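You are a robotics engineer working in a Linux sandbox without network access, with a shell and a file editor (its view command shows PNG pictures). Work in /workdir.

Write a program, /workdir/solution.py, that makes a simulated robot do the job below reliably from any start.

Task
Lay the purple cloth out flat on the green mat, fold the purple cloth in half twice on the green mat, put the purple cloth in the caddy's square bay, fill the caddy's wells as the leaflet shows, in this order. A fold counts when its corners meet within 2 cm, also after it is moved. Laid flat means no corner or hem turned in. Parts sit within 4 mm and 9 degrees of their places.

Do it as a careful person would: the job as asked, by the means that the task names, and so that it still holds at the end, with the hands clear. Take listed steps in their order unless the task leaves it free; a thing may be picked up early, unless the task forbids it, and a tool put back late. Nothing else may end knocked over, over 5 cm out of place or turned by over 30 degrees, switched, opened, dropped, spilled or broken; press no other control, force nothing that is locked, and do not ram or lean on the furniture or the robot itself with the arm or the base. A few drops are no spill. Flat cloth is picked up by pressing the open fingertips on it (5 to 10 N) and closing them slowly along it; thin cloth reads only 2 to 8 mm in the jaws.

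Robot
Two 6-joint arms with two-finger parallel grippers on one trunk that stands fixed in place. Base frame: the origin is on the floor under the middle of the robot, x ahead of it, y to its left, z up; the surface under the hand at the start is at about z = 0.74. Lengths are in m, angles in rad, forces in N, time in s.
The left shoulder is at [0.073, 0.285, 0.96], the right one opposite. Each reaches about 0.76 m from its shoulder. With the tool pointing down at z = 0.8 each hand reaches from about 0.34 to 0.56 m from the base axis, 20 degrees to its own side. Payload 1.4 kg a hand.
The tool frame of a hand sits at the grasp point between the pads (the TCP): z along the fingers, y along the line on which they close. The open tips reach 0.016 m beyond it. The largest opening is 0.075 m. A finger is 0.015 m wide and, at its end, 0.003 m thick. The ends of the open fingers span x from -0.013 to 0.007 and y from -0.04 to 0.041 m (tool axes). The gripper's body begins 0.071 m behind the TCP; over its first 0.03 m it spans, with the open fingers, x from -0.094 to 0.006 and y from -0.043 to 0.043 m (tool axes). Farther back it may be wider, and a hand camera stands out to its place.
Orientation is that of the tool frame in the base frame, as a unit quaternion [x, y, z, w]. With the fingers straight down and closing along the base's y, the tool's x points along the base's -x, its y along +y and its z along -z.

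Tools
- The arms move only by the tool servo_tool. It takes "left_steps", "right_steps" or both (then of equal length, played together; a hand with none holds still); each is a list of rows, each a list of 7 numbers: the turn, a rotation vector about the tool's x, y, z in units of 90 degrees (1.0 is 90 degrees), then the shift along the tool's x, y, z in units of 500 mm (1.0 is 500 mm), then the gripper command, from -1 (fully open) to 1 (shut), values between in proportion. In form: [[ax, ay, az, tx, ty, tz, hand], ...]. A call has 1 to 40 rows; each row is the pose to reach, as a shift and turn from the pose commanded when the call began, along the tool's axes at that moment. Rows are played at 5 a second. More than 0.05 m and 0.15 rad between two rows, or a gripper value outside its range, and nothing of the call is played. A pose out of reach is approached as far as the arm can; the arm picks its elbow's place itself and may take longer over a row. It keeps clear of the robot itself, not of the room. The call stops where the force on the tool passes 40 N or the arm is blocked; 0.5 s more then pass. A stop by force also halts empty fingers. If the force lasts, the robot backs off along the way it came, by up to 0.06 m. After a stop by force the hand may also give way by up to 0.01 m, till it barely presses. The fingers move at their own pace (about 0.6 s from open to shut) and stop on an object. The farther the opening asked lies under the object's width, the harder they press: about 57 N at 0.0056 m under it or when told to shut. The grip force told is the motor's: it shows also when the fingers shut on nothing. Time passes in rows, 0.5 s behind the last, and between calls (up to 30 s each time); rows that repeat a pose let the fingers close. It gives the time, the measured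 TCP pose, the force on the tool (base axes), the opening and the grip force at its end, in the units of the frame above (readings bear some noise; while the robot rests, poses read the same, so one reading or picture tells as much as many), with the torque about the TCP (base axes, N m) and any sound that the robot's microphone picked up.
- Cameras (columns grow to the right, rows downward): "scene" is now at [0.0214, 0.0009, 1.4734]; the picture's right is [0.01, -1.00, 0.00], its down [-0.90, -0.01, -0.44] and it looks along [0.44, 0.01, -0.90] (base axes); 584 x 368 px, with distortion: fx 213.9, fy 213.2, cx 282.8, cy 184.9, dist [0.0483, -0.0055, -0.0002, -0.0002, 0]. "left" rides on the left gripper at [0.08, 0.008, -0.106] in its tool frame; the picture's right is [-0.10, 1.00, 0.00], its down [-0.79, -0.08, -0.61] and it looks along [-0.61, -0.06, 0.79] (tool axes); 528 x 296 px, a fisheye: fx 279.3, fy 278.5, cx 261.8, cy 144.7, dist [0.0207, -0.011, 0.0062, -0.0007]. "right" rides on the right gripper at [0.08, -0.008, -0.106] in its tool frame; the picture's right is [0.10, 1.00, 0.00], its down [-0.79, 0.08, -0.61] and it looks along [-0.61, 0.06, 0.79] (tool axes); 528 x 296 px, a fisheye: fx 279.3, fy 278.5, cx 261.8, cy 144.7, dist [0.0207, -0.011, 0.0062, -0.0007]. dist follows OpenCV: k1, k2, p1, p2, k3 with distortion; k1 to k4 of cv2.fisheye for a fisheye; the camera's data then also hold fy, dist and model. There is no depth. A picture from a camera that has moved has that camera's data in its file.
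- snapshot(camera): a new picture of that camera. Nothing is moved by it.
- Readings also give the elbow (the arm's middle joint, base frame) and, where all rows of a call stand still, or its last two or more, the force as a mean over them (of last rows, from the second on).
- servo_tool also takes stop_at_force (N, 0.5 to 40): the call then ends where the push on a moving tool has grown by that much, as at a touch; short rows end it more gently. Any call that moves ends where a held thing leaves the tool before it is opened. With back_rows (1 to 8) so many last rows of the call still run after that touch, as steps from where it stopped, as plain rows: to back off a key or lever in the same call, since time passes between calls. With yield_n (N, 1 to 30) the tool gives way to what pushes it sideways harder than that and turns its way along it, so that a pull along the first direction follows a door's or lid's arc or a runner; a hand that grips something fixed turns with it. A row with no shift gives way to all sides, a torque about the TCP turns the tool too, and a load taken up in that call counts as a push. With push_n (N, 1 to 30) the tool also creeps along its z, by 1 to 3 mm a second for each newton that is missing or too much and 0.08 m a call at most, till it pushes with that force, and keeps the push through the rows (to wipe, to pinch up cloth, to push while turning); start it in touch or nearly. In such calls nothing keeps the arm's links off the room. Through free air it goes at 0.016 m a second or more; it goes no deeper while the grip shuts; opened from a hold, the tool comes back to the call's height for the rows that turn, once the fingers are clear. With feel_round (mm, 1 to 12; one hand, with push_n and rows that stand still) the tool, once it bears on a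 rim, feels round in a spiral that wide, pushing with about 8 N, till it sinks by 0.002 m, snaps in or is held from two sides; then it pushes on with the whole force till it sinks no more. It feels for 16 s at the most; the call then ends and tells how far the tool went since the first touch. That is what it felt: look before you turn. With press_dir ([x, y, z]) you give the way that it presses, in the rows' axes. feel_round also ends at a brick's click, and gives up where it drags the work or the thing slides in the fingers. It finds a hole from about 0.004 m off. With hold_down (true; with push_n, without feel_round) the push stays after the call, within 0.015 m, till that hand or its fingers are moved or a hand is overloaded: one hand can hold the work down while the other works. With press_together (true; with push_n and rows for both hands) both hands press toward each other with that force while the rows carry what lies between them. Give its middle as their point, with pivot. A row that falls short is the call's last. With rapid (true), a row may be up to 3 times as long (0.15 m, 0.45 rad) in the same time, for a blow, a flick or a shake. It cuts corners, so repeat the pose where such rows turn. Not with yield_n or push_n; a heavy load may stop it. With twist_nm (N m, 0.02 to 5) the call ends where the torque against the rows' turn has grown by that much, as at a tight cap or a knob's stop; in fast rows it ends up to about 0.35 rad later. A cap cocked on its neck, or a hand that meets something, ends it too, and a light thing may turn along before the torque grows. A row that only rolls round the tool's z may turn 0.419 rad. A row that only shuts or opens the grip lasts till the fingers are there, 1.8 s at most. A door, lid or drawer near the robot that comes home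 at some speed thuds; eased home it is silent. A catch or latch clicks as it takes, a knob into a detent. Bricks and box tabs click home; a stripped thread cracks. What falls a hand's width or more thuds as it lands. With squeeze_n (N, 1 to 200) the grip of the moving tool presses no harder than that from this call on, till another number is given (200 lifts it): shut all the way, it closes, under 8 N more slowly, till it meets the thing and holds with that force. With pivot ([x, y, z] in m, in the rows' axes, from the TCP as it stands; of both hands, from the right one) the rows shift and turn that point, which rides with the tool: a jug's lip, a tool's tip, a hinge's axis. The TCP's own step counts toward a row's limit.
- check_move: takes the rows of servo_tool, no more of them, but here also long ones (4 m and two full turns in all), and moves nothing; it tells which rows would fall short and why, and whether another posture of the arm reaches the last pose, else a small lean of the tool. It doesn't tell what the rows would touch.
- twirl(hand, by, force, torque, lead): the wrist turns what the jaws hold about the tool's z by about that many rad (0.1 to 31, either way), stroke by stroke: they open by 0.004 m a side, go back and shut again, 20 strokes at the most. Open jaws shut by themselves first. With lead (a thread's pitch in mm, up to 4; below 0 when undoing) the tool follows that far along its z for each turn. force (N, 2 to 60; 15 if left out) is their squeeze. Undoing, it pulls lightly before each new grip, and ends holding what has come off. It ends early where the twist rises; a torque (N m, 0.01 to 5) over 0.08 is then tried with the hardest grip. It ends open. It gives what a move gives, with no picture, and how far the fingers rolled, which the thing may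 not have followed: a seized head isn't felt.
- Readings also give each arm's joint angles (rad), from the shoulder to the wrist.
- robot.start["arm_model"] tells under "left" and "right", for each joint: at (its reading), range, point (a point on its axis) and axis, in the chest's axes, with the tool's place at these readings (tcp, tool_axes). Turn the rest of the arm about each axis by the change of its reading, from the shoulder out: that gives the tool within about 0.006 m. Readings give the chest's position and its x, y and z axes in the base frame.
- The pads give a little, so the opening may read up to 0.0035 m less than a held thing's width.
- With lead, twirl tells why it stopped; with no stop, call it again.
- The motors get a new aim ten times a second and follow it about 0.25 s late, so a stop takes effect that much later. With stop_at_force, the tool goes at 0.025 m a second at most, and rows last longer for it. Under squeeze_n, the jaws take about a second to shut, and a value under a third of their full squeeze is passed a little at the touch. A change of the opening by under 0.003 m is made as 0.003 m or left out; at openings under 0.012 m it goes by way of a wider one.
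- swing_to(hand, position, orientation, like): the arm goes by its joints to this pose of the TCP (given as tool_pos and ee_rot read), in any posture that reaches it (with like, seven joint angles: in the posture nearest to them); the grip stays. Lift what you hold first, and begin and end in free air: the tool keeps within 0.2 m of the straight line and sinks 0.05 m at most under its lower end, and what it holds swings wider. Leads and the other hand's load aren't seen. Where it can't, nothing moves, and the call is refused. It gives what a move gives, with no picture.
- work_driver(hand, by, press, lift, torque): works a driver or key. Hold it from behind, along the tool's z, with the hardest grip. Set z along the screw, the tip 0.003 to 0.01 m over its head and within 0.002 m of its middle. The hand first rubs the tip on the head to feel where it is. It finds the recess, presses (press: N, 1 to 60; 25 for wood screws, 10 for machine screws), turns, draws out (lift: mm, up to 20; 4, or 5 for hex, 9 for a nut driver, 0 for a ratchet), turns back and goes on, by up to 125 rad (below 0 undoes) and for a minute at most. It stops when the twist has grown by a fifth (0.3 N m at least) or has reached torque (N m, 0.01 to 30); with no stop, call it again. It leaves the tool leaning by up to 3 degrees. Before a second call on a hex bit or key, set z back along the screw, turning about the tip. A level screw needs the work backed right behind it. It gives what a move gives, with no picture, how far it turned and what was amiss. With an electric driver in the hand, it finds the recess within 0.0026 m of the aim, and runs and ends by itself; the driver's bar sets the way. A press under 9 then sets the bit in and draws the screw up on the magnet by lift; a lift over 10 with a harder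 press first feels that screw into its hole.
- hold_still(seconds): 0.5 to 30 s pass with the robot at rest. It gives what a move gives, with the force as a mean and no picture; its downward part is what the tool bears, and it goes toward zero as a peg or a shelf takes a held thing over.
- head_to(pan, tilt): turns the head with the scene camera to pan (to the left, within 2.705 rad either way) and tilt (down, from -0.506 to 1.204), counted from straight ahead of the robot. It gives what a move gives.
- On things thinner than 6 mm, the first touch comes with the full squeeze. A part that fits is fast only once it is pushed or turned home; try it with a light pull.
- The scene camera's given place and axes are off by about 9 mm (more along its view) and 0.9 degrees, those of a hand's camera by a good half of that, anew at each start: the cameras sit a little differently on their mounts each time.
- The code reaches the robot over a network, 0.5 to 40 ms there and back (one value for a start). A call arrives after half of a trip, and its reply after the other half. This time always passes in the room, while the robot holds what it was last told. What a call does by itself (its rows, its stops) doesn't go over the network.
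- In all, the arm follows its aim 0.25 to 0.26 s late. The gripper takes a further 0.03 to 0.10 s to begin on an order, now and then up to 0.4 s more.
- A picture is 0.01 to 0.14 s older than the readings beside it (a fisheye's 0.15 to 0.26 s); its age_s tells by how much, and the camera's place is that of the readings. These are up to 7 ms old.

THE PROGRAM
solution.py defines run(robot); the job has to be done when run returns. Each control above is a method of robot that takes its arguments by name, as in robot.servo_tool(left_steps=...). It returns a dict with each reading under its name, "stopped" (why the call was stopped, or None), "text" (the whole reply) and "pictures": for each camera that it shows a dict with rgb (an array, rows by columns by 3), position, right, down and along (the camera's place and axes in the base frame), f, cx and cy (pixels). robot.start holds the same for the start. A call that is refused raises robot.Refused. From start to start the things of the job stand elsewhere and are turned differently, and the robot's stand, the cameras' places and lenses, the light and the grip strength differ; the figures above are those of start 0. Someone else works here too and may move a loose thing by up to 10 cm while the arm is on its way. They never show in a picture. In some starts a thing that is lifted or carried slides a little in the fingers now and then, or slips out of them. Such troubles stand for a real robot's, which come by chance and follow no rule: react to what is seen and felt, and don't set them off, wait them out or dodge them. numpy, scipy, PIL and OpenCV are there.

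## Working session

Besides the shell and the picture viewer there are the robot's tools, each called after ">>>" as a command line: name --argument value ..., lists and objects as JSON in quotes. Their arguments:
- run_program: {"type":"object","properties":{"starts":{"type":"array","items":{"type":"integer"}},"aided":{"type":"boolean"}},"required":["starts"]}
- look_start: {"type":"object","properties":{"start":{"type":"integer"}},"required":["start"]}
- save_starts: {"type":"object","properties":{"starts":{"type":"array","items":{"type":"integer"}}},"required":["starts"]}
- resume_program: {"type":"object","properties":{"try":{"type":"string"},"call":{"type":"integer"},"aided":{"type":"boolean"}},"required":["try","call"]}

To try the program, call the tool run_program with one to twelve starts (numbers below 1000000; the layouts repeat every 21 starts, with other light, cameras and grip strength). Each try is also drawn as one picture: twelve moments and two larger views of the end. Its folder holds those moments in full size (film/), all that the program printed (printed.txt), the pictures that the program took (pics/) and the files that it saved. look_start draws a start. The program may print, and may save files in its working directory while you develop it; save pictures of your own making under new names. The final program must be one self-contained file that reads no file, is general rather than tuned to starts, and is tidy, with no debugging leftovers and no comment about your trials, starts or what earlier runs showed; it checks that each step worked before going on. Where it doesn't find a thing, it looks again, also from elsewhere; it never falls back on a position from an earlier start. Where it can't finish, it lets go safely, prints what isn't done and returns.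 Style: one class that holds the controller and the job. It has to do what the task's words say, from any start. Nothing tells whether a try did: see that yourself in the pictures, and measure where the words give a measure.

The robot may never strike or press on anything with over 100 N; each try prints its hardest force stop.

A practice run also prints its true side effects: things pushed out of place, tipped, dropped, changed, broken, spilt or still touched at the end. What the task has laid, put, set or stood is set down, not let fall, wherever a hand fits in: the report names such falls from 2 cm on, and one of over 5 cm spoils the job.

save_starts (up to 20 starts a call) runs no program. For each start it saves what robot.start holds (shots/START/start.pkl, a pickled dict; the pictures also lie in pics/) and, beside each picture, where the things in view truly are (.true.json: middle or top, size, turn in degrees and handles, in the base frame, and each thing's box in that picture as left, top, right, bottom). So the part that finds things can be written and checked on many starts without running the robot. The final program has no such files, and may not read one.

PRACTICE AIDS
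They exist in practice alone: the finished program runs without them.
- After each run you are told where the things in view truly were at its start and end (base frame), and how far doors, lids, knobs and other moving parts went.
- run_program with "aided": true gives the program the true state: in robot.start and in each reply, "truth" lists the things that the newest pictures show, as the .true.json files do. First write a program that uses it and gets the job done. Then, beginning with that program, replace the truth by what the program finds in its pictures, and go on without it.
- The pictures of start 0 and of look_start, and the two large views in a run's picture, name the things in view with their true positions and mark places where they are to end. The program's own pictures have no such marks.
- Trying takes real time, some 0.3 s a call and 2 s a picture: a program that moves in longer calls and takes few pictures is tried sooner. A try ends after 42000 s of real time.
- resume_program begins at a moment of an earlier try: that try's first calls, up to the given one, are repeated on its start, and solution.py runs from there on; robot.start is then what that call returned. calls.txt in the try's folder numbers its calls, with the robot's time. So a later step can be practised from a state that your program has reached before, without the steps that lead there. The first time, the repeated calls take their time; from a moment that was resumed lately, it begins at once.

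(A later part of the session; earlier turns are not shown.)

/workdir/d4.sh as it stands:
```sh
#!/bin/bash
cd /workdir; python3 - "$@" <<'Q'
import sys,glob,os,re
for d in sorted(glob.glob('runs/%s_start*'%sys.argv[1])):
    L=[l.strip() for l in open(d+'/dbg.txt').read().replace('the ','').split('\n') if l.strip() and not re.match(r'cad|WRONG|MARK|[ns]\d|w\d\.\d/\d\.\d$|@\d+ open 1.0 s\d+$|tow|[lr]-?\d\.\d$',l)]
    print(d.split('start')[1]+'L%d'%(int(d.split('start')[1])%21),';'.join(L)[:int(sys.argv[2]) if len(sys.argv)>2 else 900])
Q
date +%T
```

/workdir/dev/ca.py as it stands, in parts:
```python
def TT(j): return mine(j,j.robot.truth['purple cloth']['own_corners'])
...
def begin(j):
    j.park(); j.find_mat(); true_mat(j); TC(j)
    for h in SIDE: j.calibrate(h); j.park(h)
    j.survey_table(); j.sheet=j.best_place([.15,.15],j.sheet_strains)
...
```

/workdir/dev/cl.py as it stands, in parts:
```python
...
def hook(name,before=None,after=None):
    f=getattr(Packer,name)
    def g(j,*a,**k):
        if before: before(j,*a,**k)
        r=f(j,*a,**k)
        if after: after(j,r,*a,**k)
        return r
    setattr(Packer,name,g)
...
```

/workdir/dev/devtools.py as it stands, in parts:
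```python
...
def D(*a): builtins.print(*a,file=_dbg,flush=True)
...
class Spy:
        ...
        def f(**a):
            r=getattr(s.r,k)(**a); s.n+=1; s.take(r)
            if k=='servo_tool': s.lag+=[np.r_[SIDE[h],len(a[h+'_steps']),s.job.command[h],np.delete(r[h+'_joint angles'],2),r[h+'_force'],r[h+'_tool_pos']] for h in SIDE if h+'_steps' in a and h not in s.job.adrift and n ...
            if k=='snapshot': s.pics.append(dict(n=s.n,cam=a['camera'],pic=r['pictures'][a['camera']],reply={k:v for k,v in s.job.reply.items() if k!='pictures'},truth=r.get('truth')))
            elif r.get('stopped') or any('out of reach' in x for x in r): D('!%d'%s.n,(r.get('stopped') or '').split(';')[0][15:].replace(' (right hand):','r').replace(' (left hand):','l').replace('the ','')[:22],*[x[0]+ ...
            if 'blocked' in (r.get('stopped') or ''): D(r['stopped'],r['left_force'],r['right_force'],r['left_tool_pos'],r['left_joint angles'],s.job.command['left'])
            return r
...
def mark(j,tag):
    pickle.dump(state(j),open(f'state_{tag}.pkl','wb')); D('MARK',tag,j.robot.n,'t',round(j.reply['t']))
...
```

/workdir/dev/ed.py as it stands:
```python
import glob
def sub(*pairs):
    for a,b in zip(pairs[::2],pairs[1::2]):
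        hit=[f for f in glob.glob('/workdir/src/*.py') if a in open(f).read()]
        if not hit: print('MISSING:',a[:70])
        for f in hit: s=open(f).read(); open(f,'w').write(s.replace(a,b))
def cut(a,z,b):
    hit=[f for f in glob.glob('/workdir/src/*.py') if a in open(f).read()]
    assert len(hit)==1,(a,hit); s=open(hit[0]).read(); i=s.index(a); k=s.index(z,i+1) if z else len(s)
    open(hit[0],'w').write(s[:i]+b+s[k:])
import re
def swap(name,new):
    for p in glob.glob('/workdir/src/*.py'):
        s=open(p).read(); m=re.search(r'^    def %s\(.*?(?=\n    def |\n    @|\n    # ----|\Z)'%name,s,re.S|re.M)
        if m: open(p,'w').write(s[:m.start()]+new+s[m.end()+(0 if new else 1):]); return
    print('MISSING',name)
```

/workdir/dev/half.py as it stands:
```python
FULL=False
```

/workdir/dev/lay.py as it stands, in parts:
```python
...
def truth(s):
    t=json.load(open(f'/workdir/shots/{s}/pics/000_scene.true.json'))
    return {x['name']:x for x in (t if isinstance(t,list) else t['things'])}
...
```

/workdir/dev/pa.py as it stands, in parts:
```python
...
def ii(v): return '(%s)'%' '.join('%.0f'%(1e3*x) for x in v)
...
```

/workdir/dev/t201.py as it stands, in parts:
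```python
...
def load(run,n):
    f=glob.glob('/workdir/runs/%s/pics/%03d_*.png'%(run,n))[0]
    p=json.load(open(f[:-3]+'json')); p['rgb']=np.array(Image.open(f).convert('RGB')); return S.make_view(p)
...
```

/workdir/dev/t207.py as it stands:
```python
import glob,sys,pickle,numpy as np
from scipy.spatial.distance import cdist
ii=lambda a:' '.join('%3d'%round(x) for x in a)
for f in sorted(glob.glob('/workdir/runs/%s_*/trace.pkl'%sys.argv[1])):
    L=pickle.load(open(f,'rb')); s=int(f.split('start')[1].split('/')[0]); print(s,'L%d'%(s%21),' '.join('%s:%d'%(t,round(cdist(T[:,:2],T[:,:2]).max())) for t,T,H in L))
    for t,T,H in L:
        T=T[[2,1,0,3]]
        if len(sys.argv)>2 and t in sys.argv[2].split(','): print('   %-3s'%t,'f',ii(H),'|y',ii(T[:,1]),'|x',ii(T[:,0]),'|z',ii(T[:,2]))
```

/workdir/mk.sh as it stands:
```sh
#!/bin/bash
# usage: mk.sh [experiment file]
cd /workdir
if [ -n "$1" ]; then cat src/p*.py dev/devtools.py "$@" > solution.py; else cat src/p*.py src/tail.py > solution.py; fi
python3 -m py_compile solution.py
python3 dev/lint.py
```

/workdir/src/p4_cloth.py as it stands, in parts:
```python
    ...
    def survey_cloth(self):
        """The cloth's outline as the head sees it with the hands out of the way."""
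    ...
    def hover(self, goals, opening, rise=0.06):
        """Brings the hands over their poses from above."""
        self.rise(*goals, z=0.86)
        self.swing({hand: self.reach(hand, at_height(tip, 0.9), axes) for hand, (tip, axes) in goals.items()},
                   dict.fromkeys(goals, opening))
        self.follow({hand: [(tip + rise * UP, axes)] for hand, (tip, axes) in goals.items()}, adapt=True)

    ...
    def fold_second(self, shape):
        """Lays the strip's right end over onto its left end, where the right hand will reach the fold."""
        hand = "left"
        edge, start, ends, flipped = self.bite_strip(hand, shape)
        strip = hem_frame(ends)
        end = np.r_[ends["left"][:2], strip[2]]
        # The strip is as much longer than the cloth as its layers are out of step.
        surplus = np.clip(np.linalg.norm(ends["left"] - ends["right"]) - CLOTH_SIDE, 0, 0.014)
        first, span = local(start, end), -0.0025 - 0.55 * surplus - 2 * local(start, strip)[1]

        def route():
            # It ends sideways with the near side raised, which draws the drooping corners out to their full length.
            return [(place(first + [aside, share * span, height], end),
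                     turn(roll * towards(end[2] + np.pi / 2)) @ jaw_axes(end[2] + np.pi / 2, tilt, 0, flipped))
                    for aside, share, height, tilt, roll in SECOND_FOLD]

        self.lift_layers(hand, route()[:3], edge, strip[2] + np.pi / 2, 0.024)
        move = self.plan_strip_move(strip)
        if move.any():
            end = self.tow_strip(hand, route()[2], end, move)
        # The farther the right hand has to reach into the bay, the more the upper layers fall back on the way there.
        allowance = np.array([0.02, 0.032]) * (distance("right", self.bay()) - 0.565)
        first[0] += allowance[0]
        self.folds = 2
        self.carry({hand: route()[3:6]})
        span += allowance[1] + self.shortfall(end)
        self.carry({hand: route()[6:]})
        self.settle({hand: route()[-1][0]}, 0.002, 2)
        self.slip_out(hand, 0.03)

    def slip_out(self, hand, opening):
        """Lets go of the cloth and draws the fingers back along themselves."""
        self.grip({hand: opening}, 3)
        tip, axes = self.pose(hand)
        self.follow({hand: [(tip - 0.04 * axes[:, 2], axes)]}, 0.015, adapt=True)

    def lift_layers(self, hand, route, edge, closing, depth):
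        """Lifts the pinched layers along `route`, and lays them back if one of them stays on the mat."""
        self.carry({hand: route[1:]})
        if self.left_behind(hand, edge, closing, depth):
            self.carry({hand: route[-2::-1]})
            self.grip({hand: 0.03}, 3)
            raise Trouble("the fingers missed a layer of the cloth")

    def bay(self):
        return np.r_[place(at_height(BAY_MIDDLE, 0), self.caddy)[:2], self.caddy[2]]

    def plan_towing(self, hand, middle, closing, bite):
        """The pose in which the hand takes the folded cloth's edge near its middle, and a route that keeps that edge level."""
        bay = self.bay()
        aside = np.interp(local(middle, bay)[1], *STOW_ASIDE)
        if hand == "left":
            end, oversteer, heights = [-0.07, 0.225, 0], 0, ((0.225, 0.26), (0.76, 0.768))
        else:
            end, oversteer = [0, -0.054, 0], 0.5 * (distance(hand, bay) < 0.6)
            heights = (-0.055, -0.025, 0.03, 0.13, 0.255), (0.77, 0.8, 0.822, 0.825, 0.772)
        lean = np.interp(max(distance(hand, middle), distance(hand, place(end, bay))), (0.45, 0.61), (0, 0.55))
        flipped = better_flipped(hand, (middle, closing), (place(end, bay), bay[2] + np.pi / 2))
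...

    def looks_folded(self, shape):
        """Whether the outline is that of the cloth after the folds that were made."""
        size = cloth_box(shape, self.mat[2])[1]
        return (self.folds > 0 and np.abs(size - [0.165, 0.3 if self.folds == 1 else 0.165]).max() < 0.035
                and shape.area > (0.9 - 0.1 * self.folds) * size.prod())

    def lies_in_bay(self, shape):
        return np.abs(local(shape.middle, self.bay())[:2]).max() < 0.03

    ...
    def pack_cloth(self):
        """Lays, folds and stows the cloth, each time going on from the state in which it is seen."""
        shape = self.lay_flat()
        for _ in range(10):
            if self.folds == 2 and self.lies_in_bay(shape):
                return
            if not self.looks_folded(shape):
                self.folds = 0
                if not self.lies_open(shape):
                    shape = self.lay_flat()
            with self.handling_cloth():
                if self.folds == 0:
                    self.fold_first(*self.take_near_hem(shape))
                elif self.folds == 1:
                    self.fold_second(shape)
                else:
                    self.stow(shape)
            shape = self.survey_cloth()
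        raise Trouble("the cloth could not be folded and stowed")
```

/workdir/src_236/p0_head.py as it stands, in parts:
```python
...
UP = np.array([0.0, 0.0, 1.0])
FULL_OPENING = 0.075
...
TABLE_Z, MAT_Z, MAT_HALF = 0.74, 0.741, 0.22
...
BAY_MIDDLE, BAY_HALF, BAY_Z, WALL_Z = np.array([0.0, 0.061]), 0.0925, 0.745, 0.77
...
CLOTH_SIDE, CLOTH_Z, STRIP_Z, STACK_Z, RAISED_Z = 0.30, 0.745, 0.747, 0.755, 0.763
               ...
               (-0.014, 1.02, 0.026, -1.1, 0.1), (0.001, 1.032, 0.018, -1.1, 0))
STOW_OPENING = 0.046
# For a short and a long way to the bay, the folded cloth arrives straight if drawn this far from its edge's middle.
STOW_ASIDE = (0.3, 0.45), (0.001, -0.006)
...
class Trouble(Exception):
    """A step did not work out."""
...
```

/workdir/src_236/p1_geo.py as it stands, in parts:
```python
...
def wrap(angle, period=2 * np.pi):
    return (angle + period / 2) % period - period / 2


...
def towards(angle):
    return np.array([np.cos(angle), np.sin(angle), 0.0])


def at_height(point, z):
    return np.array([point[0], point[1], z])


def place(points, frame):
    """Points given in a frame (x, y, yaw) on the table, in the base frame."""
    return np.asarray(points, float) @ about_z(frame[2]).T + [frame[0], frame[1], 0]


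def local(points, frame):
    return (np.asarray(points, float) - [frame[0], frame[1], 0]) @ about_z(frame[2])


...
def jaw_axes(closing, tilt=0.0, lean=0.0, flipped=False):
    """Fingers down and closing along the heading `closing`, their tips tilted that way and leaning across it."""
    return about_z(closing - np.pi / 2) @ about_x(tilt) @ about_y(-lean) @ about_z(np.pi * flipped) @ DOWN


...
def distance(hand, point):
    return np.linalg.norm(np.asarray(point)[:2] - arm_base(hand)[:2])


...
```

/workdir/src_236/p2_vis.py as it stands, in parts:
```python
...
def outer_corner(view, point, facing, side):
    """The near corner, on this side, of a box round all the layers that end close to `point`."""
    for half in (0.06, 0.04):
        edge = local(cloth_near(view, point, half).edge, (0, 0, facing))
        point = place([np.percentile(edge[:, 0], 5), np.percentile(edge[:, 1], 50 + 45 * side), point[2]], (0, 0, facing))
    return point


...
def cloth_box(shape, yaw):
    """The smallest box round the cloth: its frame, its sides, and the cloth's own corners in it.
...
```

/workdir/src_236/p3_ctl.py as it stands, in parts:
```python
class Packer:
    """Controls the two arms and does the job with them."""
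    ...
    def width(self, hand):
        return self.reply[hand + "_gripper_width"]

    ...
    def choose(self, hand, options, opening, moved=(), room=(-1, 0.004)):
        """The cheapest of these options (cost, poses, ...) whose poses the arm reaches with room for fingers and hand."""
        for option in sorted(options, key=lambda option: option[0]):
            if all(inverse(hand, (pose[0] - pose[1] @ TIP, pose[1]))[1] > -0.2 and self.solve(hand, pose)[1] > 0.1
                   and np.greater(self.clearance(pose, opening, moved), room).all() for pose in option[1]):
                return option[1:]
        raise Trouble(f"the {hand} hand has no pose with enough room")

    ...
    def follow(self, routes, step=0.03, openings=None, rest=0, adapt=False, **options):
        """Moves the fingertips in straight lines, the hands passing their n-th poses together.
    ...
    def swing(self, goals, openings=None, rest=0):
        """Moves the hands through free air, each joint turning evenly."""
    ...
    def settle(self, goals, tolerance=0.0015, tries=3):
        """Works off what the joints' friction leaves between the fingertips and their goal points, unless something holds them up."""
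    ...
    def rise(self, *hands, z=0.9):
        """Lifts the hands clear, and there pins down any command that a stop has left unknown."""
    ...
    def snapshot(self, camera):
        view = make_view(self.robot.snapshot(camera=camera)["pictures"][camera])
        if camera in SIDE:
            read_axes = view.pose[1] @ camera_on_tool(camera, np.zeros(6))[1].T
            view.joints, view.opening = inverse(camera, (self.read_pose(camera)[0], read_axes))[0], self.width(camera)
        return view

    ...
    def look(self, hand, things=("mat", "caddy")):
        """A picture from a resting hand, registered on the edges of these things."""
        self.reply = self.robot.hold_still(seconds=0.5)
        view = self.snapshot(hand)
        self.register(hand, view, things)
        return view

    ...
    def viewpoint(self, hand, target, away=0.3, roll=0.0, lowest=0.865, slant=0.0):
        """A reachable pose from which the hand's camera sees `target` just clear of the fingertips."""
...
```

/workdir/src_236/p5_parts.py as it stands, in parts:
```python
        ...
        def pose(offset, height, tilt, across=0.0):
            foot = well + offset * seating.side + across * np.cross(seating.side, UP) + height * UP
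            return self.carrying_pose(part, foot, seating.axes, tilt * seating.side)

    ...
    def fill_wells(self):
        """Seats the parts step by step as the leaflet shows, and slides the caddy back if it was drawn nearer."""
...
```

>>> run_program --starts '[756,757,758,759,760,761,762,763]' --aided true

```text
start 756: the program ran to its end; ended at 393 s after 274 calls; force stops 0; side effects: none; picture: runs/237_start756/film.png
truly, at the start (base frame, m): purple cloth middle [0.394, -0.103, 0.749], its own corners [[0.497, -0.137, 0.762], [0.211, -0.103, 0.766], [0.267, -0.099, 0.748], [0.549, -0.03, 0.743]], 43% lying open; green mat top [0.376, 0.191, 0.741], turned -77.0 degrees; caddy's square bay top [0.517, -0.268, 0.745], turned -77.0 degrees; wax tin middle [0.315, -0.39, 0.76], turned 96.0 degrees; chrome paste tin middle [0.383, -0.455, 0.76], turned -109.0 degrees; alloy polish bottle middle [0.378, -0.337, 0.782], turned -143.0 degrees; touch-up paint bottle middle [0.245, -0.412, 0.77], turned -130.0 degrees; visor spray bottle middle [0.303, -0.475, 0.785], turned 6.0 degrees; saddle soap bottle middle [0.279, -0.33, 0.78], turned 141.0 degrees; spoke brush middle [0.24, -0.201, 0.777], turned -31.0 degrees; caddy middle [0.531, -0.327, 0.755], turned -77.0 degrees
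truly, at the end (base frame, m):

start 757: the program ran to its end; ended at 351 s after 244 calls; force stops 0; side effects: none; picture: runs/237_start757/film.png
truly, at the start (base frame, m): purple cloth middle [0.424, -0.208, 0.749], its own corners [[0.522, -0.254, 0.762], [0.242, -0.185, 0.766], [0.299, -0.187, 0.748], [0.587, -0.154, 0.743]], 43% lying open; green mat top [0.443, 0.086, 0.741], turned -84.0 degrees; caddy's square bay top [0.526, -0.386, 0.745], turned -84.0 degrees; wax tin middle [0.265, -0.42, 0.76], turned 27.0 degrees; chrome paste tin middle [0.364, -0.424, 0.76], turned 151.0 degrees; alloy polish bottle middle [0.278, -0.541, 0.782], turned 158.0 degrees; touch-up paint bottle middle [0.348, -0.5, 0.77], turned -160.0 degrees; visor spray bottle middle [0.312, -0.651, 0.785], turned 32.0 degrees; saddle soap bottle middle [0.374, -0.335, 0.78], turned 28.0 degrees; spoke brush middle [0.405, -0.608, 0.777], turned 71.0 degrees; caddy middle [0.532, -0.446, 0.755], turned -84.0 degrees
truly, at the end (base frame, m):

start 758: the program ran to its end; ended at 358 s after 251 calls; force stops 0; side effects: none; picture: runs/237_start758/film.png
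truly, at the start (base frame, m): purple cloth middle [0.501, 0.01, 0.749], its own corners [[0.594, -0.045, 0.762], [0.322, 0.05, 0.766], [0.378, 0.042, 0.748], [0.668, 0.048, 0.743]], 43% lying open; green mat top [0.548, 0.301, 0.741], turned -89.0 degrees; caddy's square bay top [0.585, -0.177, 0.745], turned -89.0 degrees; wax tin middle [0.412, -0.128, 0.76], turned -57.0 degrees; chrome paste tin middle [0.372, -0.392, 0.76], turned -126.0 degrees; alloy polish bottle middle [0.427, -0.319, 0.782], turned -61.0 degrees; touch-up paint bottle middle [0.361, -0.295, 0.77], turned 110.0 degrees; visor spray bottle middle [0.364, -0.221, 0.785], turned -42.0 degrees; saddle soap bottle middle [0.31, -0.083, 0.78], turned 64.0 degrees; spoke brush middle [0.422, -0.212, 0.777], turned 42.0 degrees
truly, at the end (base frame, m):

start 759: the program ran to its end; ended at 379 s after 258 calls; force stops 0; side effects: none; picture: runs/237_start759/film.png
truly, at the start (base frame, m): purple cloth middle [0.547, 0.027, 0.749], its own corners [[0.631, -0.041, 0.762], [0.375, 0.091, 0.766], [0.43, 0.075, 0.748], [0.718, 0.041, 0.743]], 43% lying open; green mat top [0.633, 0.309, 0.741], turned -97.0 degrees; caddy's square bay top [0.605, -0.17, 0.745], turned -97.0 degrees; wax tin middle [0.457, -0.186, 0.76], turned -97.0 degrees; chrome paste tin middle [0.376, -0.358, 0.76], turned -109.0 degrees; alloy polish bottle middle [0.419, -0.284, 0.782], turned -168.0 degrees; touch-up paint bottle middle [0.451, -0.083, 0.77], turned -45.0 degrees; visor spray bottle middle [0.367, -0.117, 0.785], turned 2.0 degrees; saddle soap bottle middle [0.354, -0.186, 0.78], turned 33.0 degrees; spoke brush middle [0.329, -0.271, 0.777], turned 82.0 degrees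; caddy middle [0.598, -0.231, 0.755], turned -97.0 degrees
truly, at the end (base frame, m):

start 760: the program ran to its end; ended at 367 s after 250 calls; force stops 0; side effects: none; picture: runs/237_start760/film.png
truly, at the start (base frame, m): purple cloth middle [0.485, 0.067, 0.749], its own corners [[0.561, -0.01, 0.762], [0.322, 0.151, 0.766], [0.375, 0.129, 0.748], [0.656, 0.061, 0.743]], 43% lying open; green mat top [0.604, 0.336, 0.741], turned -104.0 degrees; caddy's square bay top [0.519, -0.136, 0.745], turned -104.0 degrees; wax tin middle [0.35, -0.135, 0.76], turned 37.0 degrees; chrome paste tin middle [0.296, -0.302, 0.76], turned -45.0 degrees; alloy polish bottle middle [0.336, -0.237, 0.782], turned -118.0 degrees; touch-up paint bottle middle [0.283, -0.121, 0.77], turned 80.0 degrees; visor spray bottle middle [0.225, -0.309, 0.785], turned 80.0 degrees; saddle soap bottle middle [0.289, -0.025, 0.78], turned -131.0 degrees; spoke brush middle [0.202, -0.25, 0.777], turned 137.0 degrees; caddy middle [0.504, -0.195, 0.755], turned -104.0 degrees; polishing kit leaflet middle [0.752, -0.222, 0.873], turned -105.0 degrees
truly, at the end (base frame, m):

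start 761: the program ran to its end; ended at 346 s after 242 calls; force stops 0; side effects: none; picture: runs/237_start761/film.png
truly, at the start (base frame, m): purple cloth middle [0.496, 0.03, 0.749], its own corners [[0.598, -0.005, 0.762], [0.313, 0.033, 0.766], [0.369, 0.037, 0.748], [0.652, 0.101, 0.743]], 43% lying open; green mat top [0.483, 0.324, 0.741], turned -77.0 degrees; caddy's square bay top [0.617, -0.136, 0.745], turned -77.0 degrees; wax tin middle [0.435, -0.325, 0.76], turned 78.0 degrees; chrome paste tin middle [0.519, -0.397, 0.76], turned 119.0 degrees; alloy polish bottle middle [0.332, -0.085, 0.782], turned -128.0 degrees; touch-up paint bottle middle [0.457, -0.171, 0.77], turned 120.0 degrees; visor spray bottle middle [0.402, -0.161, 0.785], turned -155.0 degrees; saddle soap bottle middle [0.453, -0.089, 0.78], turned -150.0 degrees; spoke brush middle [0.43, -0.229, 0.777], turned -91.0 degrees
truly, at the end (base frame, m):

start 762: the program ran to its end; ended at 346 s after 237 calls; force stops 0; side effects: none; picture: runs/237_start762/film.png
truly, at the start (base frame, m): purple cloth middle [0.402, -0.211, 0.749], its own corners [[0.491, -0.272, 0.762], [0.225, -0.161, 0.766], [0.281, -0.172, 0.748], [0.571, -0.183, 0.743]], 43% lying open; green mat top [0.465, 0.076, 0.741], turned -92.0 degrees; caddy's square bay top [0.475, -0.403, 0.745], turned -92.0 degrees; wax tin middle [0.285, -0.437, 0.76], turned 117.0 degrees; chrome paste tin middle [0.298, -0.593, 0.76], turned 167.0 degrees; alloy polish bottle middle [0.216, -0.639, 0.782], turned -40.0 degrees; touch-up paint bottle middle [0.237, -0.309, 0.77], turned 69.0 degrees; visor spray bottle middle [0.25, -0.529, 0.785],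 turned 114.0 degrees; saddle soap bottle middle [0.312, -0.524, 0.78], turned -96.0 degrees; spoke brush middle [0.217, -0.38, 0.777], turned -76.0 degrees; caddy middle [0.473, -0.464, 0.755], turned -92.0 degrees; polishing kit leaflet middle [0.704, -0.385, 0.873], turned -90.0 degrees
truly, at the end (base frame, m):

start 763: the program ran to its end; ended at 395 s after 272 calls; force stops 0; side effects: none; picture: runs/237_start763/film.png
truly, at the start (base frame, m): purple cloth middle [0.459, 0.081, 0.749], its own corners [[0.562, 0.047, 0.762], [0.276, 0.082, 0.766], [0.332, 0.086, 0.748], [0.614, 0.154, 0.743]], 43% lying open; green mat top [0.442, 0.375, 0.741], turned -77.0 degrees; caddy's square bay top [0.582, -0.084, 0.745], turned -77.0 degrees; wax tin middle [0.43, -0.119, 0.76], turned -78.0 degrees; chrome paste tin middle [0.496, -0.331, 0.76], turned -81.0 degrees; alloy polish bottle middle [0.392, -0.057, 0.782], turned 8.0 degrees; touch-up paint bottle middle [0.318, -0.111, 0.77], turned 51.0 degrees; visor spray bottle middle [0.422, -0.281, 0.785], turned -30.0 degrees; saddle soap bottle middle [0.37, -0.153, 0.78], turned 107.0 degrees; spoke brush middle [0.39, -0.361, 0.777], turned -106.0 degrees; caddy middle [0.596, -0.143, 0.755], turned -77.0 degrees
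truly, at the end (base frame, m):
```

```bash
cd /workdir && ./d4.sh 237 700; python3 dev/t207.py 237 m,my3,mye,mxe,b,by0,by3,bye
```

```text
756L0 !72  l:arm can't tak;@78 open 0.98 s279 NOTFLAT;hem(55 -6 38);@135 A0/19 B-2/11;w6.2;K c5=156.7 sur=10.7 fix=3.3 tip=-50.6/54.4 B0 C-12;K tip=-36.9/24.2;@175 A-5/2 B-2/13 D-2/7 M13;!203  l:meet robot's;!204  l:meet robot's;!205  l:meet robot's;!206  l:meet robot's;!208  l:meet robot's;!210  l:meet robot's;!212  l:meet robot's;@218 A-10/-6 B-2/2 D-5/-2 M12;w8.6;@243 A-9/-2 B1/10 D1/0 M16;spot (-54 77);@269 A-11/-6 B1/2 D1/-3 M14;C(-63 62) 0.778
757L1 hem(56 -6 17);@109 A-2/17 B0/11;w6.3;K c5=155.3 sur=8.6 fix=2.3 tip=-49.9/56.7 B-1 C-9;K tip=-35.5/22.6;@142 A1/1 B4/8 D5/4 M9;!169  l:meet robot's;!172  l:meet robot's;!173  l:meet robot's;!174  l:meet robot's;!175  l:meet robot's;!177  l:meet robot's;!179  l:meet robot's;!181  l:meet robot's;@187 A-2/-2 B6/5 D2/1 M11;w8.1;@212 A-5/-1 B3/7 D-3/-2 M11;spot (-60 75);@239 A-8/-4 B2/1 D-5/-5 M11;C(-71 62) 0.779
758L2 @76 open 0.99 s294;hem(62 -4 40);@107 A5/19 B2/11;w6.5;K c5=155.4 sur=10.5 fix=2.4 tip=-49.0/52.5 B-2 C-13;K tip=-34.0/23.1;@150 A-2/3 B2/14 D-3/7 M14;@194 A-7/-6 B4/4 D-7/-2 M15;w8.2;@219 A-12/-3 B0/15 D-8/0 M22;spot (-75 69);@246 A-14/-9 B-1/6 D-10/-6 M20;C(-80 51) 0.781
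759L3 @77 open 0.97 s289;hem(59 -7 38);@110 A-16/18 B-4/6;w8.6;K c5=158.0 sur=6.4 fix=4.2 tip=-48.4/56.2 B-3 C-7;K tip=-30.1/22.7;@156 A-7/1 B-2/6 D9/-4 M17;@199 A-11/1 B-4/4 D3/-5 M15;w9.0;@227 A-12/-4 B-4/6 D-3/-8 M14;spot (-76 69);@253 A-10/-3 B0/5 D-2/-4 M13;C(-79 53) 0.781
760L4 @78 open 0.99 s290;hem(59 -11 80);@112 A-5/16 B0/13;w4.7;K c5=157.1 sur=10.2 fix=3.6 tip=-50.5/57.4 B-0 C-14;K tip=-34.7/24.9;@154 A-7/2 B-2/14 D7/10 M16;@197 A-16/-9 B0/3 D-2/-4 M20;w8.6;@221 A-22/-7 B-2/11 D-11/-2 M27;spot (-73 75);@245 A-21/-7 B-1/4 D-12/-3 M23;C(-67 59) 0.778
761L5 hem(34 16 6);@109 A15/27 B4/16;w4.1;K c5=166.3 sur=14.0 fix=10.0 tip=-54.7/55.7 B-1 C-15;K tip=-31.3/23.2;@142 A23/0 B8/14 D1/4 M23;!168  l:meet robot's;!171  l:meet robot's;!172  l:meet robot's;!173  l:meet robot's;!174  l:meet robot's;!176  l:meet robot's;!178  l:meet robot's;!180  l:meet robot's;@186 A18/-7 B8/1 D-3/-4 M21;w8.2;@212 A14/-3 B4/5 D-2/-9 M17;spot (-70 69);@237 A13/-7 B5/0 D-3/-10 M16;C(-87 55) 0.786
762L6 @77 open 0.99 s286;hem(53 -6 13);@106 A1/16 B-2/12;w9.0;K c5=155.1 sur=9.1 fix=2.2 tip=-50.7/57.0 B1 C-11;K tip=-37.3/23.5;@139 A5/3 B-2/12 D11/4 M15;!170  l:meet robot's;@183 A0/-3 B-2/0 D7/-3 M9;w9.0;@207 A-6/-3 B-1/11 D0/-6 M17;spot (-43 80);@232 A-10/-4 B0/2 D-3/-6 M12;C(-53 66) 0.778
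763L7 w2.9;@100 open 0.96 s261 NOTFLAT;hem(52 -2 47);@130 A1/14 B-2/12;w6.5;K c5=152.8 sur=7.4 fix=0.5 tip=-49.3/57.2 B1 C-11;K tip=-34.2/22.7;@171 A6/13 B-4/13 D4/12 M14;!205  l:meet robot's;@218 A11/5 B0/3 D-2/0 M14;w7.8;@241 A-2/-1 B-1/4 D-12/-6 M15;spot (-53 83);@267 A-4/2 B2/4 D-11/-2 M14;C(-61 71) 0.78
20:42:35
756 L0 m:13 my0:13 my1:10 my2:11 my3:12 mye:11 mx0:11 mx1:11 mx2:11 mxe:11 b:16 by0:16 by1:11 by2:13 by3:13 bye:15
   m   f   0   0   0 |y -13   0 -11  -6 |x   3   3  -1   2 |z   3  12  15  24
   my3 f  16 -12   1 |y -18 -21 -25 -24 |x   3   5  -6   2 |z   3  13  14  22
   mye f  18   0  53 |y -15 -14 -20 -17 |x   3   1  -7  -2 |z   3  12  15  23
   mxe f -17 -27  56 |y -15 -14 -20 -17 |x   3   1  -7  -2 |z   3  12  15  23
   b   f   0   0   0 |y -12  -2 -14 -11 |x   7   8  -2   8 |z   3  13  15  22
   by0 f  13  12   0 |y -12  -2 -14 -11 |x   7   8  -2   8 |z   3  13  15  22
   by3 f  16 -13   3 |y -19 -24 -25 -27 |x   9  11  -2  10 |z   5  16  17  24
   bye f  17   1  52 |y -15 -13 -22 -18 |x   7   8  -4   8 |z   3  13  15  21
757 L1 m:9 my0:9 my1:8 my2:8 my3:8 mye:11 mx0:11 mx1:11 mx2:11 mxe:11 b:11 by0:11 by1:9 by2:10 by3:10 bye:11
   m   f   0   0   0 |y  -5   4  -4   0 |x  -2   2  -1   2 |z   3  11  15  20
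   my3 f  14   4   3 |y  -6  -2  -8  -7 |x  -3   3  -3   2 |z   3  12  14  20
   mye f  18   2  53 |y  -5   1  -6  -4 |x  -2   3  -5   0 |z   3  12  15  21
   mxe f -16 -32  68 |y  -5   1  -6  -4 |x  -2   3  -5   0 |z   3  12  15  21
   b   f   0   0   0 |y  -6   0  -7  -9 |x   4   7  -1   0 |z   3  12  14  20
   by0 f  16  14   1 |y  -6   0  -7  -9 |x   4   7  -1   0 |z   3  12  14  20
   by3 f  17 -12   3 |y -18 -21 -23 -24 |x   6   6  -2   1 |z   6  15  19  25
   bye f  16   1  52 |y -12 -11 -16 -17 |x   4   5  -5  -2 |z   3  11  14  21
758 L2 m:14 my0:14 my1:11 my2:12 my3:13 mye:14 mx0:13 mx1:12 mx2:12 mxe:15 b:22 by0:22 by1:18 by2:16 by3:18 bye:20
   m   f   0   0   0 |y -15  -2 -12  -8 |x   2   6   0   0 |z   4  12  15  22
   my3 f  16 -12   3 |y -17 -21 -24 -24 |x   2   7  -5   0 |z   3  14  15  24
   mye f  18   1  52 |y -15 -14 -21 -17 |x   1   5  -7  -3 |z   4  12  14  21
   mxe f  -8 -31  53 |y -15 -12 -20 -16 |x   1   6  -7  -6 |z   4  12  13  19
   b   f   0   0   0 |y -16  -2 -17 -15 |x   8  11  -5   0 |z   3  14  30  34
   by0 f  22  13   0 |y -16  -2 -17 -15 |x   8  11  -5   0 |z   3  14  30  34
   by3 f  19 -11   3 |y -17 -20 -26 -26 |x   7   7  -8  -4 |z   3  16  31  36
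   bye f  22   0  53 |y -16 -10 -22 -20 |x   8   8  -8  -3 |z   3  14  31  36
759 L3 m:17 my0:17 my1:16 my2:16 my3:17 mye:15 mx0:15 mx1:14 mx2:14 mxe:15 b:14 by0:14 by1:13 by2:13 by3:13 bye:13
   m   f   0   0   0 |y  -7  -1  -5 -11 |x   5   3  -1  14 |z   3  11  13  21
   my3 f  18 -12   4 |y -19 -21 -24 -26 |x   8   6  -2  15 |z   6  11  15  24
   mye f  17   1  52 |y -11  -7 -10 -15 |x   7   4  -5   9 |z   3  10  13  21
   mxe f  -6 -30  55 |y -11  -7  -9 -16 |x   7   3  -4   9 |z   3  10  14  21
   b   f   0   0   0 |y  -8  -2 -11 -16 |x  14  11   2  10 |z   3  14  27  28
   by0 f  23  14   4 |y  -8  -2 -11 -16 |x  14  11   2  10 |z   3  14  27  28
   by3 f  20 -11   3 |y -20 -20 -25 -26 |x  12   9   0   7 |z   3  14  27  29
   bye f  23   0  52 |y -15 -10 -17 -19 |x  11  12   1   9 |z   3  12  28  28
760 L4 m:16 my0:16 my1:18 my2:19 my3:19 mye:18 mx0:17 mx1:17 mx2:16 mxe:20 b:27 by0:27 by1:23 by2:24 by3:23 bye:23
   m   f   0   0   0 |y -13   1 -10  -5 |x   6   6  -1  14 |z   3  11  14  18
   my3 f  17 -12   3 |y -17 -20 -25 -24 |x   8   8  -2  17 |z   4  13  13  21
   mye f  16   0  52 |y -15 -14 -22 -18 |x   8   8  -6  11 |z   3   9  12  19
   mxe f  -7 -29  54 |y -15 -12 -21 -18 |x   8   9  -8   5 |z   3  10  12  20
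   b   f   0   0   0 |y -11   0 -15 -12 |x  21  21  -1  10 |z   3  12  16  18
   by0 f  20  12   0 |y -11   0 -15 -12 |x  21  21  -1  10 |z   3  12  16  18
   by3 f  19 -12   1 |y -20 -20 -23 -22 |x  19  20  -3   9 |z   3  12  13  16
   bye f  20   0  51 |y -17 -12 -20 -18 |x  20  19  -2   8 |z   3  12  10  18
761 L5 m:23 my0:23 my1:21 my2:21 my3:22 mye:21 mx0:21 mx1:21 mx2:21 mxe:21 b:17 by0:17 by1:17 by2:18 by3:17 bye:16
   m   f   0   0   0 |y -17  -2 -16 -13 |x   0   7  22   0 |z   6  17  15  20
   my3 f  15 -12   2 |y -19 -23 -27 -25 |x  -1   9  19   0 |z   6  17  15  25
   mye f  17  -1  53 |y -17 -15 -23 -20 |x   0   7  18  -3 |z   6  13  15  21
   mxe f -17 -30  70 |y -17 -15 -23 -20 |x   0   7  18  -3 |z   6  13  15  21
   b   f   0   0   0 |y -12  -7 -16 -21 |x  -1   3  13  -3 |z   8  15  16  28
   by0 f  15  12   2 |y -12  -7 -16 -21 |x  -1   3  13  -3 |z   8  15  16  28
   by3 f  14 -14   1 |y -20 -23 -28 -28 |x   0   6  14  -3 |z   8  15  15  28
   bye f  17  -2  56 |y -14 -15 -21 -24 |x  -1   4  12  -4 |z   9  13  16  31
762 L6 m:16 my0:16 my1:14 my2:14 my3:14 mye:10 mx0:10 mx1:10 mx2:10 mxe:10 b:17 by0:17 by1:10 by2:9 by3:9 bye:11
   m   f   0   0   0 |y -11   0  -8  -8 |x   2   0   7  13 |z   3  11  15  21
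   my3 f  17 -12   2 |y -19 -21 -24 -26 |x   5   3   9  17 |z   4  11  15  21
   mye f  18   1  53 |y -14 -14 -17 -18 |x   5   3   5  12 |z   3   9  15  21
   mxe f  -5 -30  53 |y -14 -14 -17 -18 |x   5   3   5  12 |z   3   9  15  21
   b   f   0   0   0 |y -10   1 -12 -16 |x   5   4  -1   5 |z   3  11  14  20
   by0 f  13  10   1 |y -10   1 -12 -16 |x   5   4  -1   5 |z   3   6  14  20
   by3 f  17 -12   3 |y -17 -18 -23 -26 |x   8   8   0   7 |z   3   9  15  23
   bye f  16   2  52 |y -15 -13 -18 -20 |x   6   6  -3   4 |z   3  10  14  20
763 L7 m:14 my0:14 my1:12 my2:12 my3:11 mye:7 mx0:7 mx1:7 mx2:12 mxe:14 b:14 by0:14 by1:13 by2:13 by3:13 bye:14
   m   f   0   0   0 |y -11   2   1   0 |x   2  -1  10   7 |z   4  12  16  22
   my3 f  16 -13   2 |y -19 -23 -24 -26 |x   1   2  11   9 |z   4  16  17  22
   mye f  18   1  53 |y -13 -11 -12 -15 |x   1  -2   5  -1 |z   4  11  16  20
   mxe f  -7 -33  54 |y -13 -10 -10 -13 |x   2   2  13  -1 |z   5  12  16  16
   b   f   0   0   0 |y  -4   0  -5 -10 |x   9   8   7  -2 |z   4  12  17  17
   by0 f  14   5   2 |y  -4  -1  -5 -10 |x   9   8   6  -2 |z   2   4  11  18
   by3 f  17 -11   3 |y -18 -15 -18 -22 |x  11  11   9   0 |z   2   4  11  19
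   bye f  16   2  53 |y -12  -8 -11 -14 |x   9  11   5  -2 |z   3   9  14  17
```

```bash
cd /workdir && grep -n "^def inverse" -A48 src/p1_geo.py; python3 - <<'E'
import glob,pickle,numpy as np
exec(''.join(open(f).read() for f in sorted(glob.glob('/workdir/src/p[01]*.py'))))
np.set_printoptions(precision=2,suppress=True,linewidth=200)
for s in (756,757,761,762,763):
    L=pickle.load(open('runs/237_start%d/log.pkl'%s,'rb'))
    k=[i for i,e in enumerate(L) if e.get('tag')=='XQm'][0]
    print(s,[(e['n'],e.get('tag','')) for e in L[k:k+13]])
    for e in L[k+3:k+7:3]+L[k+9:k+10]:
        r=e['reply']; print('   ',e['n'],np.array(r['left_tool_pos']),Rotation.from_quat(r['left_ee_rot']).as_matrix()[:,[0,2]].T.ravel(),np.array(r['left_joint angles']),r['left_force'])
E
python3 dev/t207.py 237 my0,my1,my2,my3 | sed -n 6,10p
```

```text
150:def inverse(hand, pose):
151-    """Joint angles for a pose, and how far (rad) they stay inside the arm's reach."""
152-    side, forearm = SIDE[hand], np.linalg.norm(FOREARM)
153-    wrist = pose[0] - pose[1] @ WRIST_TO_TCP - arm_base(hand)
154-    swing = heading(wrist)
155-    m = about_z(-swing) @ pose[1] @ DOWN
156-    pitch, yaw, roll = np.arctan2(m[0, 2], m[2, 2]), np.arcsin(-m[1, 2]), np.arctan2(m[1, 0], m[1, 1])
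157-    out = np.hypot(wrist[0], wrist[1]) - 0.02 + WRIST_DROP * np.sin(pitch)
158-    up = wrist[2] + WRIST_DROP * np.cos(pitch)
159-    span = np.hypot(out, up)
160-    bend = np.arccos(np.clip((span ** 2 - UPPER_ARM ** 2 - forearm ** 2) / (2 * UPPER_ARM * forearm), -1, 1))
161-    shoulder = np.arctan2(out, up) - np.arctan2(forearm * np.sin(bend), UPPER_ARM + forearm * np.cos(bend))
162-    elbow = bend + np.arctan2(FOREARM[2], FOREARM[0])
163-    q = np.array([-side * swing, shoulder, elbow, pitch + np.pi - shoulder - elbow,
164-                  side * yaw + np.pi / 2, side * roll])
165-    return q, min((q - JOINT_RANGE[:, 0]).min(), (JOINT_RANGE[:, 1] - q).min(),
166-                  10 * (UPPER_ARM + forearm - span), 10 * gap_to_robot(pose))
167-
168-
169-def true_pose(hand, q, errors, slopes=False):
170-    """Where the tool truly is at these readings; with `slopes` also the derivative by `errors`."""
171-    point, axes, joints = forward(hand, q)
172-    masses = [(1.2, (joints[1][0] + joints[2][0]) / 2), (1.0, (joints[2][0] + joints[3][0]) / 2),
173-              (0.4, joints[4][0]), (0.9, point + axes @ [-0.04, 0, -0.11])]
174-    load = np.zeros(6)
175-    for j in range(1, 5):
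176-        lever = sum(mass * (middle - joints[j][0]) for mass, middle in masses[j - 1:])
177-        load[j] = 9.8 * (lever[0] * joints[j][1][1] - lever[1] * joints[j][1][0])
178-    point, axes, joints = forward(hand, q + errors[:6] + load * np.r_[0, errors[6:10], 0])
179-    tilt, base = turn(errors[13:16]), arm_base(hand)
180-    pose = (base + errors[10:13] + tilt @ (point + axes @ errors[16:19] - base),
181-            tilt @ axes @ turn(errors[19:22]))
182-    if not slopes:
183-        return pose
184-    by_joint = np.array([np.r_[np.cross(axis, point - origin), axis] for origin, axis in joints]).T
185-    by_tilt = np.array([np.r_[np.cross(axis, point - base), axis] for axis in np.eye(3)]).T
186-    return pose, np.c_[by_joint, (by_joint * load)[:, 1:5], np.eye(6)[:, :3], by_tilt,
187-                       np.kron(np.eye(2), axes)]
188-
189-
190-def camera_on_tool(hand, shift):
191-    side = SIDE[hand]
192-    axes = Rotation.from_matrix(np.array([[-0.097 * side, 0.9953, 0.0], [-0.7877, -0.0768 * side, -0.6113],
193-                                          [-0.6084, -0.0593 * side, 0.7914]]).T).as_matrix()
194-    return np.array([0.0794, 0.0083 * side, -0.1055]) + shift[:3], turn(shift[3:]) @ axes
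195-
196-
197-def compose(outer, inner):
198-    return outer[0] + outer[1] @ inner[0], outer[1] @ inner[1]
756 [(178, 'XQm'), (179, ''), (183, 'XPmy'), (188, ''), (190, ''), (192, ''), (194, ''), (197, ''), (202, 'XPmx'), (207, ''), (209, ''), (211, ''), (214, '')]
    188 [0.25 0.29 0.76] [-0.94 -0.32  0.08 -0.11  0.05 -0.99] [0.   0.38 0.   2.41 0.46 1.62 0.33] [-2.0, 1.7, 1.5]
    194 [0.27 0.27 0.76] [-0.95 -0.32  0.06 -0.08  0.05 -1.  ] [0.1  0.39 0.   2.37 0.46 1.61 0.43] [-0.1, 1.7, 1.9]
    207 [0.22 0.19 0.82] [-0.32  0.95 -0.   -0.09 -0.03 -1.  ] [ 0.65  0.1   0.    2.43  0.66  1.49 -0.6 ] [0.3, -0.7, 1.0]
757 [(145, 'XQm'), (146, ''), (150, 'XPmy'), (157, ''), (159, ''), (161, ''), (163, ''), (166, ''), (171, 'XPmx'), (176, ''), (178, ''), (180, ''), (183, '')]
    157 [0.26 0.31 0.76] [-0.99 -0.12  0.05 -0.05  0.07 -1.  ] [-0.02  0.38  0.    2.4   0.42  1.64  0.1 ] [-1.4, -0.6, 3.8]
    163 [0.27 0.3  0.76] [-0.99 -0.12  0.03 -0.05  0.13 -0.99] [0.07 0.38 0.   2.38 0.44 1.7  0.19] [-1.3, 7.0, 8.6]
    176 [0.21 0.21 0.83] [-0.31  0.95 -0.02 -0.17 -0.08 -0.98] [ 0.55  0.05  0.    2.42  0.78  1.41 -0.71] [0.7, 0.7, 0.7]
761 [(145, 'XQm'), (146, ''), (150, 'XPmy'), (156, ''), (158, ''), (160, ''), (162, ''), (165, ''), (170, 'XPmx'), (175, ''), (177, ''), (179, ''), (182, '')]
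    156 [0.25 0.47 0.76] [-0.99 -0.14  0.06 -0.08  0.11 -0.99] [-0.57  0.45  0.    2.27  0.43  1.71 -0.43] [-2.0, -0.6, -0.2]
    162 [0.26 0.44 0.76] [-0.99 -0.14  0.03 -0.05  0.13 -0.99] [-0.48  0.41  0.    2.32  0.39  1.71 -0.34] [1.5, 2.2, 0.6]
    175 [0.21 0.37 0.84] [-0.3   0.95  0.12 -0.2   0.06 -0.98] [-0.08 -0.02  0.    2.51  0.85  1.65 -1.32] [0.8, -1.5, 1.6]
762 [(142, 'XQm'), (143, ''), (147, 'XPmy'), (153, ''), (155, ''), (157, ''), (159, ''), (162, ''), (167, 'XPmx'), (172, ''), (174, ''), (176, ''), (179, '')]
    153 [0.29 0.33 0.76] [-1.    0.06  0.01 -0.01  0.04 -1.  ] [-0.07  0.43  0.    2.31  0.41  1.61 -0.14] [-3.4, 0.7, 1.5]
    159 [0.3  0.3  0.76] [-1.    0.06 -0.02  0.02  0.04 -1.  ] [ 0.02  0.41  0.    2.33  0.38  1.61 -0.04] [-2.3, 0.6, 0.4]
    172 [0.22 0.26 0.76] [-0.26 -0.96  0.05 -0.1  -0.02 -0.99] [-0.03  0.21  0.    2.65  0.38  1.55  1.27] [-2.5, 3.4, 10.9]
763 [(174, 'XQm'), (175, ''), (179, 'XPmy'), (186, ''), (188, ''), (190, ''), (192, ''), (195, ''), (200, 'XPmx'), (207, ''), (209, ''), (211, ''), (214, '')]
    186 [0.26 0.33 0.76] [-0.93 -0.37  0.08 -0.11  0.06 -0.99] [-0.13  0.39  0.    2.39  0.46  1.64  0.25] [-1.5, 0.3, 0.7]
    192 [0.27 0.3  0.76] [-0.93 -0.36  0.05 -0.08  0.07 -0.99] [-0.03  0.39  0.    2.37  0.46  1.64  0.34] [-1.5, 1.0, -0.2]
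    207 [0.22 0.24 0.76] [-0.36  0.93  0.06 -0.15  0.   -0.99] [ 0.48  0.31  0.    2.51  0.45  1.5  -0.71] [-2.1, 0.8, 6.5]
757 L1 m:9 my0:9 my1:8 my2:8 my3:8 mye:11 mx0:11 mx1:11 mx2:11 mxe:11 b:11 by0:11 by1:9 by2:10 by3:10 bye:11
   my0 f  12  15   3 |y  -5   4  -4   0 |x  -2   2  -1   2 |z   3  11  15  20
   my1 f  14   8   3 |y  -6   1  -6  -4 |x  -3   2  -3   2 |z   3  12  15  20
   my2 f  14   7   3 |y  -6   1  -6  -4 |x  -3   2  -3   2 |z   3  12  14  20
   my3 f  14   4   3 |y  -6  -2  -8  -7 |x  -3   3  -3   2 |z   3  12  14  20
```

```bash
cd /workdir && python3 - <<'E'
import sys; sys.path.insert(0,'dev')
from ed import *
sub('''        # The farther the right hand has to reach into the bay, the more the upper layers fall back on the way there.
        allowance = np.array([0.02, 0.032]) * (distance("right", self.bay()) - 0.565)
''','''        # The farther the right hand has to reach into the bay, the more the upper layers fall back on the way there.
        allowance = OVERLAP + np.array([0.02, 0.032]) * (distance("right", self.bay()) - 0.565)
''','''        self.settle({hand: route()[-1][0]}, 0.002, 2)
        self.slip_out(hand, 0.03)
''','''        self.settle({hand: route()[-1][0]}, 0.002, 2)
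        self.slip_out(hand, 0.03)
        with suppress(Trouble):
            corner = self.open_corner(hand, at_height(end, STACK_Z), end[2])
            self.pat_in(hand, at_height(corner, MAT_Z), end[2], min(local(corner, end)[1] + surplus + 0.002, 0.03))

    def open_corner(self, hand, point, facing):
        """Looks down on the folded cloth's four corners. Gives the corner of a box round them."""
        self.rise(hand)
        self.swing({hand: self.viewpoint(hand, point, 0.22)}, {hand: FULL_OPENING})
        return outer_corner(self.look(hand), point, facing, 1)

    def pat_in(self, hand, corner, facing, depth, room=0.016, opening=0.0, tilt=-0.12):
        """Squares the layers up: the back of a finger pushes those that stand out at `corner` in, as the lowest one stays."""
        out, options = facing + np.pi / 2, []
        for lean, more, swivel in product(np.arange(-0.6, 0.9, 0.05), (0, 0.1, 0.2), (0, 0.2, -0.2)):
            axes = jaw_axes(out + swivel, tilt + more, lean)
            tip = corner + PAT_SPOT * towards(facing) + (0.004 + 0.003 * abs(lean)) * UP + opening / 2 * axes[:, 1]
            stations = (0.016, 0.026), (room, 0.026), (room, 0), (0.0065 - depth, 0), (0.016 - depth, 0.003), (0.018 - depth, 0.04)
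            options.append((abs(lean) + 3 * more + 1.5 * abs(swivel), [(tip + y * towards(out) + z * UP, axes) for y, z in stations]))
        poses = self.choose(hand, options, opening)[0]
        self.hover({hand: poses[0]}, opening, rise=0.035)
        self.look(hand)
        for route in (poses[:2], poses[2:3], poses[3:4]):
            self.follow({hand: route}, 0.008)
            self.settle({hand: route[-1][0]}, 0.002, 2)
            if np.linalg.norm(self.pose(hand)[0] - route[-1][0]) > 0.012:
                raise Trouble("the finger was held up beside the cloth")
        self.follow({hand: poses[4:]}, 0.01)
''','''    def looks_folded(self, shape):
''','''    def square_in_bay(self, shape):
        """Pats in the layers that have slid out on the way, with one finger inside the bay's wall and the other outside."""
        bay = self.bay()
        corner = self.open_corner("right", at_height(cloth_box(shape, bay[2])[2][1], STACK_Z + BAY_Z - MAT_Z), bay[2])
        x, y, _ = local(corner, bay)
        room = min(BAY_HALF - 0.004 - y, 0.016)
        self.pat_in("right", place([max(x, 0.008 - BAY_HALF), y, BAY_Z], bay), bay[2], max(0.021, 0.016 - room), room, FULL_OPENING, 0.03)

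    def looks_folded(self, shape):
''','''            if self.folds == 2 and self.lies_in_bay(shape):
                return
''','''            if self.folds == 2 and self.lies_in_bay(shape):
                with suppress(Trouble):
                    self.square_in_bay(shape)
                return
''','''STOW_OPENING = 0.046
''','''# The upper half is laid this far beyond the lower one, and patted back this far from the corners.
OVERLAP, PAT_SPOT = np.array([0.006, 0.005]), 0.016
STOW_OPENING = 0.046
''')
E
cat > dev/e101.py <<'E'
def lay(j,t,hand=None):
    frame,floor=j.pf; j.snapshot('scene'); T=1e3*(local(TT(j),frame)-[0,0,floor]); tip,ax=j.pose(hand); H=1e3*(local(tip-j.width(hand)/2*ax[:,1],frame)-[0,0,floor])
    j.__dict__.setdefault('trace',[]).append((t,T,H)); pickle.dump(j.trace,open('trace.pkl','wb'))
_pi=Packer.pat_in
def pi(j,h,c,f,depth,*a):
    t='m' if c[2]==MAT_Z else 'b'; j.pf=np.r_[c[:2],f],c[2]; lay(j,t,h); D('pat%.0f'%(1e3*depth)+(ii(local(c,j.bay())[:2]) if t=='b' else '')); j.pk=[t,0]
    try: _pi(j,h,c,f,depth,*a)
    except Trouble as e: D('NOPAT',e); raise
    finally: j.pk=None; lay(j,t+'e',h)
Packer.pat_in=pi
def _st(j,r,g,*a):
    if getattr(j,'pk',None):
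        j.pk[1]+=1
        if j.pk[1]>1: lay(j,'%s%d'%tuple(j.pk),list(g)[0])
hook('settle',after=_st)
hook('lower_hem',after=lambda j,r,f: D('hem'+ii([*local(at_height(r,0),f)[:2],wrap(r[2]-f[2])])))
def experiment(j):
    begin(j); j.pack_cloth(); j.survey_cloth(); D("C"+ii(local(TT(j)[2],j.caddy)[:2]-BAY_MIDDLE),j.robot.truth["purple cloth"]["top_z"])
    if FULL: D('PARTS'); mark(j,'parts'); j.fill_wells(); j.survey_cloth()
E
cat > d5.sh <<'E'
#!/bin/bash
./d4.sh $1 1200 | sed 's/;K tip=[^;]*//g; s/K c5=[^ ]* //g; s/ fix=[^;]* B/ B/g'
E
chmod +x d5.sh; grep -n "def fill_wells" -A12 src/p5_parts.py; ./mk.sh dev/cl.py dev/pa.py dev/ca.py dev/half.py dev/e60.py dev/e86.py dev/e101.py | grep -v "NO ATTR"
```

```text
326:    def fill_wells(self):
327-        """Seats the parts step by step as the leaflet shows, and slides the caddy back if it was drawn nearer."""
328-        tries, home = [], at_height(self.caddy, 0)
329-        while self.loose():
330-            self.survey_table()
331-            part = min(self.loose(), key=lambda part: (part.step, tries.count(part) // 3))
332-            if tries.count(part) > 11:
333-                raise Trouble(f"the {part.name} could not be put into its well")
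334-            tries.append(part)
335-            try:
336-                self.advance(part)
337-            except Trouble as trouble:
338-                print(f"Trying again, as {trouble}.")
```

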